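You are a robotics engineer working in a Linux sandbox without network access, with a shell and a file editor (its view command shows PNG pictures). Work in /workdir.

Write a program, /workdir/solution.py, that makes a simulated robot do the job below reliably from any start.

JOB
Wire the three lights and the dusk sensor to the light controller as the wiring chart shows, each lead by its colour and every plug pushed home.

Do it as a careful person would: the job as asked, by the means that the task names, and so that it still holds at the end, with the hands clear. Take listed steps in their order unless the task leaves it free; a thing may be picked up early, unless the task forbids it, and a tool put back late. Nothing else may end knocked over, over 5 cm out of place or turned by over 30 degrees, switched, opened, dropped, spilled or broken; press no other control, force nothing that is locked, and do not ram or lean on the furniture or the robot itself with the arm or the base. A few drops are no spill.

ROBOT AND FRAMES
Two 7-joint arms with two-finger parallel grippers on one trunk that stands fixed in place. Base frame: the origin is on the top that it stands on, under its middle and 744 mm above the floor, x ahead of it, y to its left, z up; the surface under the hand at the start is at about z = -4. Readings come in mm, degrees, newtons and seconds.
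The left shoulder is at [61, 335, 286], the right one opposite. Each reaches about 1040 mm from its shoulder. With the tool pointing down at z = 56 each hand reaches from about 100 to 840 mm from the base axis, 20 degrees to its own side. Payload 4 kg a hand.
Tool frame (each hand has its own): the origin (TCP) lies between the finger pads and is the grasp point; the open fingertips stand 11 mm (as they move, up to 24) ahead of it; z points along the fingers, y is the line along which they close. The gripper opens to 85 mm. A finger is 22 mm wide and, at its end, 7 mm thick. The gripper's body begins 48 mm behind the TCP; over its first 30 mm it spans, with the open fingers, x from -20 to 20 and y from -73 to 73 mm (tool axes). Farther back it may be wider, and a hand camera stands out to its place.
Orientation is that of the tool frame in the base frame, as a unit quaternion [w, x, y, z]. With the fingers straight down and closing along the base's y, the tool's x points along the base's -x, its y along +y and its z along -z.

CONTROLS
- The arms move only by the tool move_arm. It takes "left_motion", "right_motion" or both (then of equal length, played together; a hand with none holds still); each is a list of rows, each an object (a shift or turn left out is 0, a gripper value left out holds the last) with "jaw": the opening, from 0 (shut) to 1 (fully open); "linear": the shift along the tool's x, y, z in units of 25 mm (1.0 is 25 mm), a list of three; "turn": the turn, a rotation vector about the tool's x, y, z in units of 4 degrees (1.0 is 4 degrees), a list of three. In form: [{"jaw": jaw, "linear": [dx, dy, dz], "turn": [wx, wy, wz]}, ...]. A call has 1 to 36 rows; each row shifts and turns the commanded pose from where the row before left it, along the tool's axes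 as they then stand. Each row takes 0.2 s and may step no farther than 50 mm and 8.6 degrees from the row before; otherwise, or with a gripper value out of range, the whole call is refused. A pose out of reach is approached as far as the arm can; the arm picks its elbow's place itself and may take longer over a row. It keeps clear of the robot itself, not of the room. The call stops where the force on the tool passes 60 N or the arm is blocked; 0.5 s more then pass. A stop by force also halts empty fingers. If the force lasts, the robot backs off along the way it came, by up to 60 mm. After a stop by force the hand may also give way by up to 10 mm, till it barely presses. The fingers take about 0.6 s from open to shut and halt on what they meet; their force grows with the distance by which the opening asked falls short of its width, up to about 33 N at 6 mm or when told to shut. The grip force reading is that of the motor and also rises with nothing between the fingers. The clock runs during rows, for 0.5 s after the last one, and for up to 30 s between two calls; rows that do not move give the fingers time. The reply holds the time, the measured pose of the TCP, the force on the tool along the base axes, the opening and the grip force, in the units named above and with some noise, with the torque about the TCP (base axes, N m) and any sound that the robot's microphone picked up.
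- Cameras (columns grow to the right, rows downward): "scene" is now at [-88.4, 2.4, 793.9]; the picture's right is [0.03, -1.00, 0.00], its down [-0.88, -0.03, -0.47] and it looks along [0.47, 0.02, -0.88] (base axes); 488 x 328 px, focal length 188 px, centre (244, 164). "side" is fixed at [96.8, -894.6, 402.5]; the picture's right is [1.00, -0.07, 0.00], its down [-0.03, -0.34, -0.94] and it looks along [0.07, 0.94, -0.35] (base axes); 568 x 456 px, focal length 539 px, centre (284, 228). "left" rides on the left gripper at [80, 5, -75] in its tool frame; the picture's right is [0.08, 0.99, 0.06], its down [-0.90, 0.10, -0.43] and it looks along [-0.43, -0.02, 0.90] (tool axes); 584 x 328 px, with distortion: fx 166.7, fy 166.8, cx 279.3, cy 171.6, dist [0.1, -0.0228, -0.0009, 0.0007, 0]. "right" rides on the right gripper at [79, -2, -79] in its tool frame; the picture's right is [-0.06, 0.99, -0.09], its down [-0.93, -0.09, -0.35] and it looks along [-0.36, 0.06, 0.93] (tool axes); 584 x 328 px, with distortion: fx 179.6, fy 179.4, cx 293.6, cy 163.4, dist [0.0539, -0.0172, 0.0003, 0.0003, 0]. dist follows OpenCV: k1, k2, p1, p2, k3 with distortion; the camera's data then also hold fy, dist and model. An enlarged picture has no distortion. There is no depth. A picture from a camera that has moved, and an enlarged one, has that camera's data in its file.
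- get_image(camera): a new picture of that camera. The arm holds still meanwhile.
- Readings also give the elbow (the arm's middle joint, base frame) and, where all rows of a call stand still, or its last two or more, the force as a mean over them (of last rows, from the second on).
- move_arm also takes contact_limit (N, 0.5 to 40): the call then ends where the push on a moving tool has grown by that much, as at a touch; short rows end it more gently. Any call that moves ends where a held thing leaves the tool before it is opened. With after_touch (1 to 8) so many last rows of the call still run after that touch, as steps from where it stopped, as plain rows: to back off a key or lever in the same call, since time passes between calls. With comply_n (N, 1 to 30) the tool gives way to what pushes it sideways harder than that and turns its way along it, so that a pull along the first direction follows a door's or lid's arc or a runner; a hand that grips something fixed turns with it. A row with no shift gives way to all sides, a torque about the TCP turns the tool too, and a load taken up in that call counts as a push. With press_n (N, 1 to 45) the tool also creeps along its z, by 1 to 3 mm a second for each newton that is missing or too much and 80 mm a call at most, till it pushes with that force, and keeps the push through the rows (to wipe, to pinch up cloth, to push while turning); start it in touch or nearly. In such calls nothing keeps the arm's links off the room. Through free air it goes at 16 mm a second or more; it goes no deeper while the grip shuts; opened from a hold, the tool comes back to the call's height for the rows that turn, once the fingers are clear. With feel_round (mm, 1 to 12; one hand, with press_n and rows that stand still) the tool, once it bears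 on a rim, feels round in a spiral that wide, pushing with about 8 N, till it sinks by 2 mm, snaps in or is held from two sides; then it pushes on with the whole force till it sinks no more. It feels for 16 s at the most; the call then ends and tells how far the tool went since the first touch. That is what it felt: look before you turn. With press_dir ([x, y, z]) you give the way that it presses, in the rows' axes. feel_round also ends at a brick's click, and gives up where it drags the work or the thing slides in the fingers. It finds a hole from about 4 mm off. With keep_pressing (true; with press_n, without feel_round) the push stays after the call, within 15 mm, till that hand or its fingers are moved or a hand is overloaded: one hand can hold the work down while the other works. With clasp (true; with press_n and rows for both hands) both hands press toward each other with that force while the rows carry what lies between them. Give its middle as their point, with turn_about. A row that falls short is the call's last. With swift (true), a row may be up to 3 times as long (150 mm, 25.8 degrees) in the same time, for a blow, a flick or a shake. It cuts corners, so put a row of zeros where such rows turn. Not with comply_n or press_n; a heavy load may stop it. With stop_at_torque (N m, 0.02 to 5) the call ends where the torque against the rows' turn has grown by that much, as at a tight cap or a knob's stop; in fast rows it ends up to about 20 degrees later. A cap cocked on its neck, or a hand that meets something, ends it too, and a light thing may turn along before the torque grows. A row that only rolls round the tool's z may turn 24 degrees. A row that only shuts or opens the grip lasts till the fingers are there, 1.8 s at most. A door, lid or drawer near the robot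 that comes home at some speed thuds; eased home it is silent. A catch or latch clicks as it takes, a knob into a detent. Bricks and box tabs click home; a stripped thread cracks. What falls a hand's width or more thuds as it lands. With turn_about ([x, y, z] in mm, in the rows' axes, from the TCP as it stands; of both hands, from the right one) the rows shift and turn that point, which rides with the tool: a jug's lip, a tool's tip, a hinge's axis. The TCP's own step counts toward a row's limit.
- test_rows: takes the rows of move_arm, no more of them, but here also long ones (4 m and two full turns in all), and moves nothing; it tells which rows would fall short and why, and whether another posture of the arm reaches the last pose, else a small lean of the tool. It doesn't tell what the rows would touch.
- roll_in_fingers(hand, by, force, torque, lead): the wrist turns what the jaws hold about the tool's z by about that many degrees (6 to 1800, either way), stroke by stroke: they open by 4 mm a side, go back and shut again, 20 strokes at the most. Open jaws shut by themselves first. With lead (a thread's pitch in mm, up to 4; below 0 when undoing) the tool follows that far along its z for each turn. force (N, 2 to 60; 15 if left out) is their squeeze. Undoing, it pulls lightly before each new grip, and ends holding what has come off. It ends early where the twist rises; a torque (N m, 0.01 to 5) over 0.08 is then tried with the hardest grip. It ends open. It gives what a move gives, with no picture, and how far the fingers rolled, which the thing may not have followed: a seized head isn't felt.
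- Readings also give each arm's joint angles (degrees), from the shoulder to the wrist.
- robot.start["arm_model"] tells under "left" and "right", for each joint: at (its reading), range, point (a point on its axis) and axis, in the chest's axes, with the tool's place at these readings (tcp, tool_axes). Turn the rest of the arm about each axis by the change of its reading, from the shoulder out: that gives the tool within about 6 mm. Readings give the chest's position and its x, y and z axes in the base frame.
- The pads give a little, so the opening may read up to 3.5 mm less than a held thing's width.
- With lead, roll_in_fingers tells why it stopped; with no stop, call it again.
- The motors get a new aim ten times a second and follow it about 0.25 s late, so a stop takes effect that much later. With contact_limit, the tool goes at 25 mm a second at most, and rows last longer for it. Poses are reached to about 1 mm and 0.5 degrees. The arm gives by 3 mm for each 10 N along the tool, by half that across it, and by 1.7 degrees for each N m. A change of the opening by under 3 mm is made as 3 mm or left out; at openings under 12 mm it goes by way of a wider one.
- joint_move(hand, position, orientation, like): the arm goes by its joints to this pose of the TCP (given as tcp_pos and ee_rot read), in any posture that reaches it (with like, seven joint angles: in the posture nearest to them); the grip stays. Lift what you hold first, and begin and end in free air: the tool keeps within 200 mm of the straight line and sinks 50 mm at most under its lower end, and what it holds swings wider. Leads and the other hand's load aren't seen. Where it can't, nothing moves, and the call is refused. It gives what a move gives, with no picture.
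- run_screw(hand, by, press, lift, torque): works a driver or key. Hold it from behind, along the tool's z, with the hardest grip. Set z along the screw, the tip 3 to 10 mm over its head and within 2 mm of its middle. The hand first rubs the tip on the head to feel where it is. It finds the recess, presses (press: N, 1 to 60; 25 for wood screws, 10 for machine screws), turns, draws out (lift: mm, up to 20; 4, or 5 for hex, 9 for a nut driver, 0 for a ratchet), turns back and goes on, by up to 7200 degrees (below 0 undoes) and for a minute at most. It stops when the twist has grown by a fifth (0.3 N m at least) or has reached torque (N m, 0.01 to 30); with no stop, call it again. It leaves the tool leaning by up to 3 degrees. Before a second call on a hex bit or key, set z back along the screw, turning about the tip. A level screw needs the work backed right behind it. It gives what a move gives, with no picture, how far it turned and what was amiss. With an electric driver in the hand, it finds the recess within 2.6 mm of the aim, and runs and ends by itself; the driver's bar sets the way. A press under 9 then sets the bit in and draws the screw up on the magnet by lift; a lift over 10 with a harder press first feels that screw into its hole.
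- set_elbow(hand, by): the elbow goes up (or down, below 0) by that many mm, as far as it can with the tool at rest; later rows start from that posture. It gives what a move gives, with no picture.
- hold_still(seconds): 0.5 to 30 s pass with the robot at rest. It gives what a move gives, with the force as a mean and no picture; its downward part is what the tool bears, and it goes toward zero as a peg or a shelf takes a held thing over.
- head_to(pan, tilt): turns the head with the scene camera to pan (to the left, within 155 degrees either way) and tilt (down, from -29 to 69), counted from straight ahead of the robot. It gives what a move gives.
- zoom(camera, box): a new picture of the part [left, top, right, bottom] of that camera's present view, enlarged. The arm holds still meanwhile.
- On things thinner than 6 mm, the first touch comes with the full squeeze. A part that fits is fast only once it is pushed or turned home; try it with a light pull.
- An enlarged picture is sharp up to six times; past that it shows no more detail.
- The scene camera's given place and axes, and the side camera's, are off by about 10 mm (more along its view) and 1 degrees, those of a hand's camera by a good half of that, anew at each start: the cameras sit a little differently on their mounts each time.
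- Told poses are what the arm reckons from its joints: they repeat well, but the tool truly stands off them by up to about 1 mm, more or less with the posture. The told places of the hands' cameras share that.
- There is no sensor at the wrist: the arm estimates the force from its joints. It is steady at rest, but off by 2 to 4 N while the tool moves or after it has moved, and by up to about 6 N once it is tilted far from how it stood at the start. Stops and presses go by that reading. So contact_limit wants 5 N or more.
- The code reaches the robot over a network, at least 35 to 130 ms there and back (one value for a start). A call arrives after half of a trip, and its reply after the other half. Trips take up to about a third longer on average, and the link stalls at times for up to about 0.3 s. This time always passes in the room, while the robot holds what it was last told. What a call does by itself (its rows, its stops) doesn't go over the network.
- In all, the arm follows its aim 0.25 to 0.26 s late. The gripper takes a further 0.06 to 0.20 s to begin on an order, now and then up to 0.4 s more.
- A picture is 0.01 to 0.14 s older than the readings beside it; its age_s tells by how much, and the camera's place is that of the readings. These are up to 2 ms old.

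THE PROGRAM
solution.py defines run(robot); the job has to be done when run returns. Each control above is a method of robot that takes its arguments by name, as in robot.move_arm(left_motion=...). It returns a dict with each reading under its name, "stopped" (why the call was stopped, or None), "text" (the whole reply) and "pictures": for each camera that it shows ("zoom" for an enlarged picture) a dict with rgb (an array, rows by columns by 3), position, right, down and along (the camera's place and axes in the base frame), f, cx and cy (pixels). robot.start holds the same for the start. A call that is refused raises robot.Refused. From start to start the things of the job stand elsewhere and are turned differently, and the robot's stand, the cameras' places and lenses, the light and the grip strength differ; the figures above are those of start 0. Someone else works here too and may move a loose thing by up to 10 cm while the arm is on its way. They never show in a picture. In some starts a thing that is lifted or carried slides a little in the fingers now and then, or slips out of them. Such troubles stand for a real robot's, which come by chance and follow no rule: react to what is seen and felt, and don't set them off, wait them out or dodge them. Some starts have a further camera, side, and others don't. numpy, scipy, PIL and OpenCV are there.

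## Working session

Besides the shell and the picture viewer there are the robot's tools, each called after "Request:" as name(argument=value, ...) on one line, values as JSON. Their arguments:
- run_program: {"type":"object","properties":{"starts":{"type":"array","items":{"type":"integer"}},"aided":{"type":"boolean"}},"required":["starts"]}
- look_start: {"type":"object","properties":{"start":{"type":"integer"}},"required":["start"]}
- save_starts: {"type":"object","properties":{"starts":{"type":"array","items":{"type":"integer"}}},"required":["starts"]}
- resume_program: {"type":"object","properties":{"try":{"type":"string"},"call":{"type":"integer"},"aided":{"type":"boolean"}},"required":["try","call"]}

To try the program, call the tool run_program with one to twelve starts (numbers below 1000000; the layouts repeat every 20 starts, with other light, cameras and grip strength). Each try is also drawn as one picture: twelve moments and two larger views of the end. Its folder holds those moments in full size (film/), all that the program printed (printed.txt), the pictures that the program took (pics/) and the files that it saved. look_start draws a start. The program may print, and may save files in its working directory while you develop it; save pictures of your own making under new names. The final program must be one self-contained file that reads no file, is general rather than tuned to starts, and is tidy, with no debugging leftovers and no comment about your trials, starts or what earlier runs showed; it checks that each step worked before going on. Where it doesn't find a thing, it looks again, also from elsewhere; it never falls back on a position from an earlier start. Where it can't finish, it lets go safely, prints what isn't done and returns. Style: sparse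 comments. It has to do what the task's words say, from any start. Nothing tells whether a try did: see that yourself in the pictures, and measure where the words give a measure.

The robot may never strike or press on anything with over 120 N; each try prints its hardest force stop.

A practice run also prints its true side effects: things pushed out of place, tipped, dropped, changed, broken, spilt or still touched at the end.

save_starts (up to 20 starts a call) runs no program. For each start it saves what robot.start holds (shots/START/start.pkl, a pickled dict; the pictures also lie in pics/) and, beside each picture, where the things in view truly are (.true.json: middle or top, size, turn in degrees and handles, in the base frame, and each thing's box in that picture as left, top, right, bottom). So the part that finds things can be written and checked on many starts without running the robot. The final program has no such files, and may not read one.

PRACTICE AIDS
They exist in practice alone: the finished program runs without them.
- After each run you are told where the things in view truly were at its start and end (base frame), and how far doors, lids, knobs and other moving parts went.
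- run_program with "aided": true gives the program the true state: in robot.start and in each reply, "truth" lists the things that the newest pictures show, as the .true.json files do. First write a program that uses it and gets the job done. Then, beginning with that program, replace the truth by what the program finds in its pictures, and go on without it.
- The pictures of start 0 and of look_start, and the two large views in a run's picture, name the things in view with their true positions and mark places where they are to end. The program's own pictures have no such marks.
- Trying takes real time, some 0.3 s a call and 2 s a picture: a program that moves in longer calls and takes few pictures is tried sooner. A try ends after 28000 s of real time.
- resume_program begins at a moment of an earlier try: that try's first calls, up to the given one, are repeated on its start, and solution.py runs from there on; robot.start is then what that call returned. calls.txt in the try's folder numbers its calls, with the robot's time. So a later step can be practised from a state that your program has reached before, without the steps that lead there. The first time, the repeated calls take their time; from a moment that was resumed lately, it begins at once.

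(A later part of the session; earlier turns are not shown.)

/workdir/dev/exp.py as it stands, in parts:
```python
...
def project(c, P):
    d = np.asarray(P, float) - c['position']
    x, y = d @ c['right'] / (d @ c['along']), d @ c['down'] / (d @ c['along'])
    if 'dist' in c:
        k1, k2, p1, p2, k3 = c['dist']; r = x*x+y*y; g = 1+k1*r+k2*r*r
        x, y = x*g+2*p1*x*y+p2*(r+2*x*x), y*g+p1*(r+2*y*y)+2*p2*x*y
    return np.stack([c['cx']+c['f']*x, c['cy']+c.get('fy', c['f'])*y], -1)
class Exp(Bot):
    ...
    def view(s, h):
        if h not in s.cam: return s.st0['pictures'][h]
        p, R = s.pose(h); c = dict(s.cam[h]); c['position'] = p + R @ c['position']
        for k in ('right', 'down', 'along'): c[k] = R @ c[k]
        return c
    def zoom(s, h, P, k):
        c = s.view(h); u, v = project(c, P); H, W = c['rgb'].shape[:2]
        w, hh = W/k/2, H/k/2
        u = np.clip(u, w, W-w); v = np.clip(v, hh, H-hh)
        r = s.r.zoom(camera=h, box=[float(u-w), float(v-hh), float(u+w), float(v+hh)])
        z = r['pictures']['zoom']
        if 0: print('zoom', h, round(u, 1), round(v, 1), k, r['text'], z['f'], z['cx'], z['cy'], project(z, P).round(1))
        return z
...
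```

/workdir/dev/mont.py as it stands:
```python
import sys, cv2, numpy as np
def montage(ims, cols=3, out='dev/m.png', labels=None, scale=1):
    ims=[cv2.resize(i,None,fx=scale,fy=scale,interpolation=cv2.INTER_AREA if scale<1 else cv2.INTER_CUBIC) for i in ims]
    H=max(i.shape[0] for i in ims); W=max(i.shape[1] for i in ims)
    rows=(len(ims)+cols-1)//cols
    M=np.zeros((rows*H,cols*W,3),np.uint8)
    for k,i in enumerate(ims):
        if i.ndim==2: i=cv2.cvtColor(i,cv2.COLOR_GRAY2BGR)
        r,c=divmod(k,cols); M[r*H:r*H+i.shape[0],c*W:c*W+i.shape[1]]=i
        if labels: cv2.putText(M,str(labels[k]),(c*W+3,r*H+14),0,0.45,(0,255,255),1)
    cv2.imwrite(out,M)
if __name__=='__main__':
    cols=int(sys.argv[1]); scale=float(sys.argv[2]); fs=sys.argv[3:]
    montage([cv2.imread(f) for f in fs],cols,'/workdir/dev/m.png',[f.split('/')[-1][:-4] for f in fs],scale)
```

Request:
run_program(starts=[101,107,114,116], aided=true)

```text
start 101: the program ran to its end; ended at 4 s after 11 calls; force stops 0; side effects: none; picture: runs/009_start101/film.png
truly, at the start (base frame, mm): red lead middle [279.0, 319.0, -1.0]; red plug middle [177.0, 563.0, 4.0], turned -5.0 degrees; red plug middle [272.0, 59.0, 4.0], turned -112.0 degrees; blue lead middle [121.0, 239.0, -1.0]; blue plug middle [126.0, 498.0, 4.0], turned -78.0 degrees; yellow lead middle [190.0, 138.0, -1.0]; yellow plug middle [172.0, 403.0, 4.0], turned -77.0 degrees; yellow plug middle [95.0, -80.0, 4.0], turned 177.0 degrees; white lead middle [249.0, 193.0, -1.0]; white plug middle [281.0, 397.0, 4.0], turned 1.0 degrees; white plug middle [203.0, -58.0, 4.0], turned -85.0 degrees; lamp carton middle [654.0, 652.0, 78.0], turned 171.0 degrees; wiring chart middle [566.0, 160.0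, 134.0], turned -93.0 degrees
truly, at the end (base frame, mm): red lead middle [279.0, 319.0, -1.0]; red plug middle [177.0, 563.0, 4.0], turned -5.0 degrees; red plug middle [272.0, 59.0, 4.0], turned -112.0 degrees; blue lead middle [121.0, 239.0, -1.0]; blue plug middle [126.0, 498.0, 4.0], turned -78.0 degrees; blue plug middle [68.0, -19.0, 4.0], turned -99.0 degrees; yellow lead middle [190.0, 138.0, -1.0]; yellow plug middle [172.0, 403.0, 4.0], turned -77.0 degrees; yellow plug middle [95.0, -80.0, 4.0], turned 177.0 degrees; white lead middle [249.0, 193.0, -1.0]; white plug middle [281.0, 397.0, 4.0], turned 1.0 degrees; white plug middle [203.0, -58.0, 4.0], turned -85.0 degrees

start 107: the program ran to its end; ended at 3 s after 11 calls; force stops 0; side effects: none; picture: runs/009_start107/film.png
truly, at the start (base frame, mm): red lead middle [307.0, 287.0, -1.0]; red plug middle [518.0, 454.0, 5.0], turned -141.0 degrees; red plug middle [80.0, 156.0, 5.0], turned -135.0 degrees; blue lead middle [241.0, 357.0, -1.0]; blue plug middle [328.0, 593.0, 5.0], turned -117.0 degrees; blue plug middle [26.0, 230.0, 5.0], turned -127.0 degrees; yellow lead middle [334.0, 381.0, -1.0]; yellow plug middle [468.0, 616.0, 5.0], turned -108.0 degrees; yellow plug middle [143.0, 189.0, 5.0], turned -144.0 degrees; white lead middle [303.0, 218.0, -1.0]; white plug middle [487.0, 407.0, 5.0], turned -134.0 degrees; white plug middle [110.0, 47.0, 5.0], turned -133.0 degrees; wiring chart middle [466.0, -28.0, 135.0], turned -136.0 degrees
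truly, at the end (base frame, mm): red lead middle [307.0, 287.0, -1.0]; red plug middle [518.0, 454.0, 5.0], turned -141.0 degrees; red plug middle [80.0, 156.0, 5.0], turned -135.0 degrees; blue lead middle [241.0, 357.0, -1.0]; blue plug middle [328.0, 593.0, 5.0], turned -117.0 degrees; blue plug middle [26.0, 230.0, 5.0], turned -127.0 degrees; yellow lead middle [334.0, 381.0, -1.0]; yellow plug middle [468.0, 616.0, 5.0], turned -108.0 degrees; yellow plug middle [143.0, 189.0, 5.0], turned -144.0 degrees; white lead middle [303.0, 218.0, -1.0]; white plug middle [487.0, 407.0, 5.0], turned -134.0 degrees; white plug middle [110.0, 47.0, 5.0], turned -133.0 degrees

start 114: the program ran to its end; ended at 3 s after 11 calls; force stops 0; side effects: none; picture: runs/009_start114/film.png
truly, at the start (base frame, mm): red lead middle [315.0, 265.0, -3.0]; red plug middle [510.0, 460.0, 3.0], turned -130.0 degrees; red plug middle [120.0, 71.0, 3.0], turned -126.0 degrees; blue lead middle [207.0, 321.0, -3.0]; blue plug middle [370.0, 511.0, 3.0], turned -128.0 degrees; blue plug middle [-44.0, 232.0, 3.0], turned -166.0 degrees; yellow lead middle [181.0, 203.0, -3.0]; yellow plug middle [370.0, 399.0, 3.0], turned -161.0 degrees; yellow plug middle [-36.0, 90.0, 3.0], turned -176.0 degrees; white lead middle [300.0, 162.0, -3.0]; white plug middle [478.0, 369.0, 3.0], turned -133.0 degrees; white plug middle [110.0, -27.0, 3.0], turned 88.0 degrees; wiring chart middle [608.0, 53.0, 135.0], turned -135.0 degrees
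truly, at the end (base frame, mm): red lead middle [315.0, 265.0, -3.0]; red plug middle [510.0, 460.0, 3.0], turned -130.0 degrees; red plug middle [120.0, 71.0, 3.0], turned -126.0 degrees; blue lead middle [207.0, 321.0, -3.0]; blue plug middle [370.0, 511.0, 3.0], turned -128.0 degrees; blue plug middle [-44.0, 232.0, 3.0], turned -166.0 degrees; yellow lead middle [181.0, 203.0, -3.0]; yellow plug middle [370.0, 399.0, 3.0], turned -161.0 degrees; yellow plug middle [-36.0, 90.0, 3.0], turned -176.0 degrees; white lead middle [300.0, 162.0, -3.0]; white plug middle [478.0, 369.0, 3.0], turned -133.0 degrees; white plug middle [110.0, -27.0, 3.0], turned 88.0 degrees

start 116: the program ran to its end; ended at 4 s after 11 calls; force stops 0; side effects: none; picture: runs/009_start116/film.png
truly, at the start (base frame, mm): red lead middle [192.0, -292.0, 0.0]; red plug middle [159.0, -21.0, 5.0], turned -80.0 degrees; red plug middle [181.0, -561.0, 5.0], turned -111.0 degrees; blue lead middle [137.0, -282.0, 0.0]; blue plug middle [82.0, -35.0, 5.0], turned -69.0 degrees; blue plug middle [42.0, -523.0, 5.0], turned -83.0 degrees; yellow lead middle [177.0, -207.0, 1.0]; yellow plug middle [142.0, 59.0, 5.0], turned -51.0 degrees; yellow plug middle [162.0, -468.0, 5.0], turned -141.0 degrees; white lead middle [262.0, -228.0, 0.0]; white plug middle [231.0, 32.0, 5.0], turned -72.0 degrees; white plug middle [283.0, -469.0, 5.0], turned -84.0 degrees; wiring chart middle [545.0, -242.0, 139.0], turned -86.0 degrees; tie carton middle [614.0, -701.0, 21.0], turned -88.0 degrees
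truly, at the end (base frame, mm): red lead middle [192.0, -292.0, 0.0]; red plug middle [159.0, -21.0, 5.0], turned -80.0 degrees; red plug middle [181.0, -561.0, 5.0], turned -111.0 degrees; blue lead middle [137.0, -282.0, 0.0]; blue plug middle [82.0, -35.0, 5.0], turned -69.0 degrees; blue plug middle [42.0, -523.0, 5.0], turned -83.0 degrees; yellow lead middle [177.0, -207.0, 1.0]; yellow plug middle [142.0, 59.0, 5.0], turned -51.0 degrees; yellow plug middle [162.0, -468.0, 5.0], turned -141.0 degrees; white lead middle [262.0, -228.0, 0.0]; white plug middle [231.0, 32.0, 5.0], turned -72.0 degrees; white plug middle [283.0, -469.0, 5.0], turned -84.0 degrees
```

```bash
cd /workdir; ls runs; cd runs/*start107/pics; python3 /workdir/dev/mont.py 4 1 $(ls *zoom.png) $(ls *scene.png | tail -1)
```

```text
002_start0
004_start0
005_start0
006_start0
007_start0
008_start0
009_start101
009_start107
009_start114
009_start116
```

View /workdir/dev/m.png

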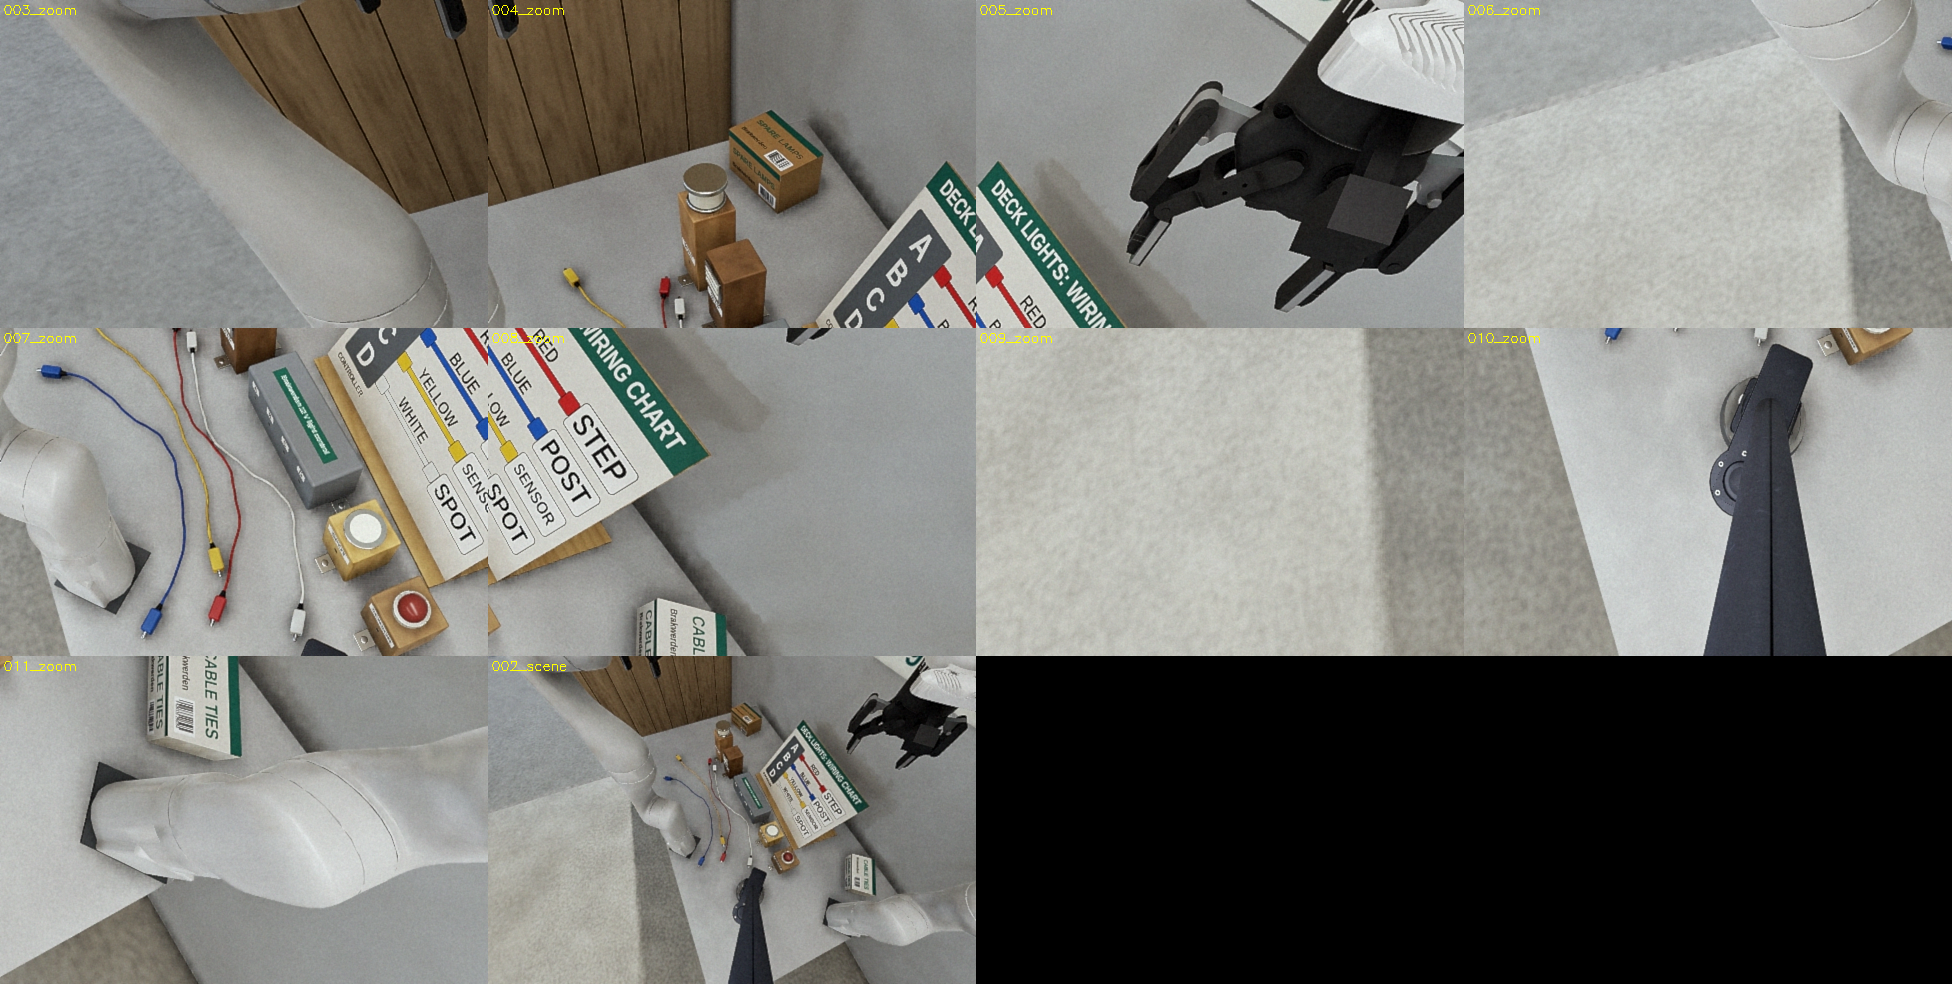

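```bash
cd /workdir; mkdir -p src; cat > src/a_base.py <<'EOF'
"""Wires three lights and a dusk sensor to their controller as the wiring chart shows."""
import itertools
from dataclasses import dataclass, field, replace

import cv2
import numpy as np
from scipy import ndimage
from scipy.optimize import least_squares, linear_sum_assignment
from scipy.spatial.transform import Rotation

HANDS = ('left', 'right')
COLOURS = ('red', 'blue', 'yellow', 'white')
LETTERS = ('A', 'B', 'C', 'D')
DEVICE_HEIGHT = {'POST': 190, 'STEP': 138, 'SPOT': 86, 'SENSOR': 104}
HUES = {'red': 0, 'yellow': 49, 'green': 160, 'blue': 221}
X, Y, Z = np.eye(3)
DOWN = np.diag([-1., 1, -1])


class Trouble(Exception):
    """A step did not work."""


# ---------------------------------------------------------------- geometry

def unit(v):
    v = np.asarray(v, float)
    return v / np.maximum(np.linalg.norm(v, axis=-1, keepdims=True), 1e-9)


def length(v):
    return np.linalg.norm(v, axis=-1)


def spin(axis, degrees):
    """Rotation matrices about one axis, for any array of angles."""
    x, y, z = unit(axis)
    k = np.array([[0, -z, y], [z, 0, -x], [-y, x, 0]])
    a = np.radians(np.asarray(degrees, float))[..., None, None]
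    return np.eye(3) + np.sin(a) * k + (1 - np.cos(a)) * (k @ k)


def apply(R, v):
    return np.einsum('...ij,...j->...i', R, v)


def wrap(degrees):
    return (degrees + 180) % 360 - 180


def heading(v):
    return np.degrees(np.arctan2(v[1], v[0]))


def grid(origin, across, down, columns, rows):
    return origin + np.asarray(columns)[None, :, None] * across + np.asarray(rows)[:, None, None] * down


EOF
cat > src/b_view.py <<'EOF'
# ---------------------------------------------------------------- pictures

@dataclass
class View:
    """A picture with its camera; the rows of axes are right, down and along."""
    position: np.ndarray
    axes: np.ndarray
    focal: np.ndarray
    centre: np.ndarray
    radial: tuple
    rgb: np.ndarray

    @classmethod
    def of(cls, picture):
        axes = np.array([picture[k] for k in ('right', 'down', 'along')], float)
        dist = picture.get('dist')
        return cls(np.array(picture['position'], float), axes,
                   np.array([picture['f'], picture.get('fy') or picture['f']]),
                   np.array([picture['cx'], picture['cy']]) - 0.5,
                   (0, 0) if dist is None else tuple(dist[:2]), balanced(picture['rgb']))

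    @property
    def size(self):
        return np.array(self.rgb.shape[1::-1])

    def moved(self, p, R):
        return replace(self, position=p + R @ self.position, axes=self.axes @ R.T)

    def corrected(self, error):
        turn = Rotation.from_rotvec(error[3:], degrees=True).as_matrix()
        return replace(self, position=self.position + error[:3] @ self.axes, axes=turn @ self.axes)

    def project(self, points):
        d = (np.asarray(points, float) - self.position) @ self.axes.T
        xy = d[..., :2] / np.maximum(d[..., 2:], 1e-2)
        r2 = np.minimum((xy ** 2).sum(-1, keepdims=True), 4)
        return self.centre + self.focal * xy * (1 + self.radial[0] * r2 + self.radial[1] * r2 ** 2)

    def ray(self, pixels):
        xy = bent = (np.asarray(pixels, float) - self.centre) / self.focal
        for _ in range(6):
            r2 = np.minimum((xy ** 2).sum(-1, keepdims=True), 4)
            xy = bent / (1 + self.radial[0] * r2 + self.radial[1] * r2 ** 2)
        return unit(xy @ self.axes[:2] + self.axes[2])

    def on_plane(self, pixels, point, normal=Z):
        ray = self.ray(pixels)
        return self.position + ray * (((point - self.position) @ normal) / (ray @ normal))[..., None]

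    def shows(self, points, border=0):
        uv = self.project(points)
        return ((uv >= border) & (uv <= self.size - 1 - border)).all(-1)

    def sample(self, points, image=None):
        uv = np.clip(self.project(points), -9, 9999).astype('f4')
        return cv2.remap(self.rgb if image is None else image, uv, None, cv2.INTER_LINEAR,
                         borderMode=cv2.BORDER_REPLICATE)


def balanced(rgb):
    """Takes out the colour cast, judged by the picture's greyish parts."""
    rgb = np.asarray(rgb, 'f4')
    pixels = rgb[::4, ::4].reshape(-1, 3)
    pixels = pixels[(pixels.min(1) > 70) & (pixels.min(1) > 0.72 * pixels.max(1))]
    if len(pixels) < 50:
        return rgb
    pixels = pixels[pixels.sum(1) >= np.median(pixels.sum(1))]
    return rgb / np.median(pixels / pixels.mean(1, keepdims=True), 0)


def blur(image, sigma):
    return cv2.GaussianBlur(np.asarray(image, 'f4'), (0, 0), sigma)


def disc(diameter):
    return cv2.getStructuringElement(cv2.MORPH_ELLIPSE, (int(diameter) | 1,) * 2)


def tint(rgb, colour):
    """Saturation, counted only near the colour's hue."""
    hue = cv2.cvtColor(rgb, cv2.COLOR_RGB2HSV)[..., 0]
    reach = {'green': 45, 'blue': 35}.get(colour, 20)
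    near = np.clip((reach - np.abs(wrap(hue - HUES[colour]))) / 10, 0, 1)
    return near * np.ptp(rgb, axis=-1) / (rgb.max(-1) + 15)


def blobs(mask, least):
    """The pixels (column, row) of each connected patch, largest first."""
    _, labels, stats, _ = cv2.connectedComponentsWithStats(mask.astype('u1'))
    order = [i for i in np.argsort(-stats[:, 4]) if i and stats[i, 4] >= least]
    return [np.argwhere(labels == i)[:, ::-1] for i in order]


def oblong(points):
    """Middle, long direction, length and width of the rectangle round level points."""
    corners = cv2.boxPoints(cv2.minAreaRect(points[:, :2].astype('f4'))).astype(float)
    short, long = sorted([corners[1] - corners[0], corners[2] - corners[1]], key=length)
    return np.append(corners.mean(0), points[0, 2]), np.append(unit(long), 0), length(long), length(short)


EOF
cat > src/c_chart.py <<'EOF'
# ---------------------------------------------------------------- chart, labels and sockets

def stamp(ink):
    rows, columns = np.nonzero(ink > 0.5)
    if len(rows) < 8:
        return np.zeros(24 * 72)
    patch = ink[rows.min():rows.max() + 1, columns.min():columns.max() + 1].astype('f4')
    patch = blur(cv2.resize(patch, (72, 24), interpolation=cv2.INTER_AREA), 1.5).ravel()
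    return unit(patch - patch.mean())


def read_words(inks, words):
    """Tells which of the words each patch of ink spells."""
    drawn = [cv2.putText(np.zeros((90, 320), 'u1'), word, (10, 65), cv2.FONT_HERSHEY_SIMPLEX, 2, 1, 6) for word in words]
    match = np.array([stamp(ink) for ink in inks]) @ np.array([stamp(ink) for ink in drawn]).T
    rows, columns = linear_sum_assignment(-match)
    dbg('words', words, match.round(2).tolist())
    if match[rows, columns].min() < 0.3:
        raise Trouble('the lettering cannot be read')
    return [words[k] for k in columns]


def green_bands(view, height, gap):
    mask = cv2.morphologyEx((tint(blur(view.rgb, 0.7), 'green') > 0.2).astype('u1'), cv2.MORPH_CLOSE, disc(gap))
    return [(pixels, *oblong(view.on_plane(pixels, height * Z))) for pixels in blobs(mask, 12)
            if view.ray(pixels)[:, 2].max() < -0.3]


def controller_strips(view, gap):
    """Green name strips on a grey lid, as middle and long direction, likeliest first."""
    found = []
    for _, middle, along, long, wide in green_bands(view, 72, gap):
        if 100 < long < 220 and 8 < wide < 45:
            lid = view.sample(grid(middle, along, np.cross(Z, along), np.linspace(-60, 60, 9), [-24, 24]))
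            grey = np.median(np.ptp(lid, axis=-1) / lid.max(-1), 1).max()
            uneven = abs(np.log(lid[0].mean() / lid[1].mean()))
            found.append((abs(long - 165) / 100 + grey + uneven + lid.mean() / 400, middle, along, long))
    return [strip[1:] for strip in sorted(found, key=lambda strip: strip[0])]


def chart_sheet(view, inward):
    """The chart, squared up by its title band to a sheet 400 wide."""
    bands = green_bands(view, 250, 7)
    if not bands:
        raise Trouble('the chart is not in view')
    pixels, middle, along = bands[0][:3]
    hull = view.on_plane(cv2.convexHull(pixels.astype('i4'))[:, 0], middle)
    edges = np.roll(hull, -1, 0) - hull
    edges = edges[(length(edges) > 30) & (np.abs(unit(edges) @ along) > 0.98)]
    right = unit(np.sign(edges @ np.cross(inward, Z)) @ edges)
    down = spin(right, -30) @ -Z
    flat = (view.on_plane(pixels, middle, np.cross(right, down)) - middle) @ np.array([right, down]).T
    (left, top), (end, _) = np.percentile(flat, [0.3, 99.7], axis=0)
    step = (end - left) / 400
    return view.sample(grid(middle, right, down, left + step * np.arange(400), top + step * np.arange(300)))


def symbol_colour(patch):
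    strengths = [np.median(tint(patch, colour)) for colour in COLOURS[:3]] + [0.3]
    return COLOURS[int(np.argmax(strengths))]


def read_chart(view, inward):
    """Gives each colour's controller letter and device."""
    sheet = chart_sheet(view, inward)
    bright = sheet.max(-1)
    ink = 1 - bright / np.percentile(bright[:, 100:390], 75, axis=1, keepdims=True)
    dark = (ink > 0.35) & (np.ptp(sheet, axis=-1) < 0.45 * bright + 10)
    panels = blobs(cv2.morphologyEx(ndimage.binary_fill_holes(dark[:275, :130]).astype('u1'), cv2.MORPH_OPEN, disc(21)), 5000)
    if not panels:
        raise Trouble('the chart cannot be read')
    (left, top), (right, bottom) = panels[0].min(0), panels[0].max(0)
    print_on_panel = ink[top + 4:bottom - 3, left + 10:right - 9] < 0.3
    glyphs = sorted(blobs(print_on_panel, 80)[:4], key=lambda glyph: glyph[:, 1].mean())
    if len(glyphs) < 4:
        raise Trouble('the chart cannot be read')
    letters, words, starts, ends = [], [], [], []
    for glyph in glyphs:
        (x0, y0), (x1, y1) = glyph.min(0), glyph.max(0)
        row = top + 4 + (y0 + y1) // 2
        letters.append(print_on_panel[y0:y1 + 1, x0:x1 + 1])
        starts.append(symbol_colour(sheet[row - 4:row + 5, right + 5:right + 14]))
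        ends.append(symbol_colour(sheet[row - 4:row + 5, 258:267]))
        words.append(word_ink(ink[row - 17:row + 18, 276:392]))
    dbg_image('chart', sheet)
    if len(set(starts)) < 4 or len(set(ends)) < 4:
        raise Trouble('the colours on the chart cannot be told apart')
    letters, words = read_words(letters, LETTERS), read_words(words, tuple(DEVICE_HEIGHT))
    return {colour: (letters[starts.index(colour)], words[ends.index(colour)]) for colour in starts}


def word_ink(ink):
    """Keeps the lettering and drops the frame round it."""
    word = np.zeros(ink.shape)
    for pixels in blobs(ink > 0.5 * np.percentile(ink, 97), 25):
        rows = pixels[:, 1]
        if 10 < np.ptp(rows) < 29 and abs(rows.mean() - len(ink) / 2) < 8 and np.ptp(pixels[:, 0]) > 5:
            word[rows, pixels[:, 0]] = 1
    return word


EOF
cat > dev/dbg.py <<'EOF'
import pickle as _pickle, time as _time
np.set_printoptions(precision=1, suppress=True, linewidth=200)
_N = [0]
_T0 = _time.time()
def dbg(*a):
    print(f'[{_time.time()-_T0:.0f}]', *[np.round(x, 2) if isinstance(x, (float, np.floating)) else x for x in a], flush=True)
def dbg_image(name, image):
    _N[0] += 1
    image = np.clip(np.asarray(image, float), 0, 255).astype('u1')
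    cv2.imwrite(f'd{_N[0]:03d}_{name}.jpg', image[..., ::-1] if image.ndim == 3 else image)
def dbg_save(name, *things):
    _N[0] += 1
    def plain(t):
        if isinstance(t, (list, tuple)): return [plain(x) for x in t]
        if isinstance(t, dict): return {k: plain(x) for k, x in t.items()}
        if hasattr(t, '__dataclass_fields__'):
            d = {k: plain(getattr(t, k)) for k in t.__dataclass_fields__}
            if 'rgb' in d: d['rgb'] = np.clip(d['rgb'], 0, 255).astype('u1')
            return {'_cls': type(t).__name__, **d}
        return t
    _pickle.dump(plain(things), open(f'd{_N[0]:03d}_{name}.pkl', 'wb'))
EOF
cat > dev/lib.py <<'EOF'
import glob, json, pickle, sys, os, time
sys.path.insert(0,'/workdir/dev')
for _f in sorted(glob.glob('/workdir/src/*.py'))+['/workdir/dev/dbg.py']: exec(compile(open(_f).read(),_f,'exec'))
from mont import montage
IMS=[]
def dbg_image(name,image):
    image=np.clip(np.asarray(image,float),0,255).astype('u1'); IMS.append((name,np.ascontiguousarray(image[...,::-1]) if image.ndim==3 else image))
def flush(cols=4,scale=1):
    montage([i for _,i in IMS],cols,'/workdir/dev/m.png',[n for n,_ in IMS],scale); IMS.clear()
def load(f):
    f=f.replace('.png','').replace('.json','')
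    c=json.load(open(f+'.json')); c['rgb']=cv2.imread(f+'.png')[:,:,::-1].copy(); return View.of(c)
def unpack(f):
    def back(t):
        if isinstance(t,list): return [back(x) for x in t]
        if isinstance(t,dict):
            d={k:back(x) for k,x in t.items() if k!='_cls'}
            if 'rgb' in d: d['rgb']=d['rgb'].astype('f4')
            return globals()[t['_cls']](**d) if '_cls' in t else d
        return t
    return back(pickle.load(open(f,'rb')))
def start(i): return pickle.load(open(f'/workdir/shots/{i}/start.pkl','rb'))
def truth(i):
    T={}
    for f in glob.glob(f'/workdir/shots/{i}/pics/*.true.json'):
        for t in json.load(open(f))['things']: T[(t['name'],tuple(t['centre']))]=t
    return list(T.values())
EOF
python3 -c "
exec(open('dev/lib.py').read())
for d in sorted(os.listdir('shots'),key=int):
    v=View.of(start(d)['pictures']['scene'])
    print(d,[(m[:2],round(heading(a)%180-90),round(l)) for m,a,l in controller_strips(v,3)])
"
```

```text
0 [(array([360.8, -56.5]), 2, 108), (array([499.1, 482. ]), -51, 132)]
1 [(array([354.1, 173.9]), -6, 177)]
2 [(array([395.1, 140.5]), -5, 189), (array([695.1, 621.2]), -54, 159)]
3 [(array([384.3,  12.7]), 4, 100), (array([610., 523.]), -19, 137)]
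4 [(array([367.3,  20.3]), -4, 184)]
5 [(array([328.2,  19.4]), -1, 170), (array([602.5, 505.7]), -36, 157), (array([ 562.1, -459.8]), 45, 109)]
6 [(array([ 558.4, -541.7]), 50, 119)]
7 [(array([394.5, 142.2]), -43, 187), (array([ 222.5, -420.5]), -83, 137), (array([948.6, 341.8]), -31, 124)]
8 []
9 []
10 [(array([355.4,  45.5]), -3, 115), (array([653.1, 470. ]), -36, 143)]
11 [(array([ 359.2, -171.3]), 6, 169), (array([552.3, 395.7]), 58, 139)]
12 [(array([577.5, 565.3]), 66, 153)]
13 []
14 [(array([392.2, 103.5]), -45, 182), (array([968.2, 256.6]), -56, 147), (array([ 749.3, -192.5]), -45, 138), (array([ 869. , -135.1]), -65, 117)]
15 [(array([377.7,  88.9]), -47, 104), (array([956.5, 222.3]), -77, 148)]
16 []
17 [(array([544.5, 312.6]), -7, 125)]
18 [(array([348.4,  62.2]), -6, 164), (array([698.7, 547.6]), -8, 118)]
19 [(array([375.2, -57. ]), -2, 115)]
20 [(array([369. , -38.8]), 1, 160), (array([515.6, 481.3]), -53, 141)]
21 []
27 [(array([385.6, 164.4]), -42, 178), (array([2030.7, -364.5]), 80, 131), (array([ 239.3, -376. ]), -82, 129)]
1007 [(array([382.5, 184.9]), -41, 180)]
5014 [(array([405.7, 122.9]), -44, 183), (array([971. , 275.6]), -56, 120)]
77715 [(array([383.1, 141.6]), -45, 166), (array([918.7, 273.6]), -73, 149)]
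123456 [(array([ 367.9, -201.8]), 1, 189)]
```

```bash
cd /workdir; python3 -c "
exec(open('dev/lib.py').read())
def ortho(v,m,a,name):
    left=a*np.sign(np.cross(m,a)[2]); n=np.cross(left,Z); o=m-42*n; o[2]=-4
    im=v.sample(grid(o,-left,-n,np.arange(-1000,1000,3.2),np.arange(-500,600,3.2)))
    for k in range(0,2000,100): im[::3,int(k/3.2)]=(255,0,0) if k==1000 else (0,255,0)
    for k in range(0,1100,100): im[int(k/3.2),::3]=(255,0,0) if k==500 else (0,255,0)
    dbg_image(name,im)
for d in sorted(glob.glob('runs/009*')):
    S=[]
    for f in sorted(glob.glob(d+'/pics/*zoom.png')):
        v=load(f); s=controller_strips(v,5)
        if s: print(f[-30:],[(m[:2],round(heading(a)%180-90),round(l)) for m,a,l in s])
for d in (1,2,5,7,11,14,18,77715,123456):
    v=View.of(start(d)['pictures']['scene']); m,a,l=controller_strips(v,3)[0]; ortho(v,m,a,str(d))
flush(3)
"
```

```text
009_start101/pics/004_zoom.png [(array([364.7, 217. ]), -7, 107)]
009_start101/pics/007_zoom.png [(array([361. , 180.6]), -6, 178)]
009_start107/pics/004_zoom.png [(array([934.2, 399.6]), -29, 164)]
009_start107/pics/007_zoom.png [(array([395.4, 171.5]), -41, 180)]
009_start107/pics/011_zoom.png [(array([ 245.8, -375.2]), -81, 122)]
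009_start114/pics/005_zoom.png [(array([971.8, 289.8]), -55, 161)]
009_start114/pics/007_zoom.png [(array([398.1, 122.1]), -44, 186)]
009_start114/pics/008_zoom.png [(array([397.3, 122.7]), -44, 186)]
009_start114/pics/011_zoom.png [(array([ 253.3, -429.9]), -51, 105)]
009_start116/pics/004_zoom.png [(array([ 608.3, -661.4]), 3, 129)]
009_start116/pics/006_zoom.png [(array([ 350.6, -164.7]), 3, 115)]
009_start116/pics/007_zoom.png [(array([ 352.8, -204.6]), 3, 164)]
```

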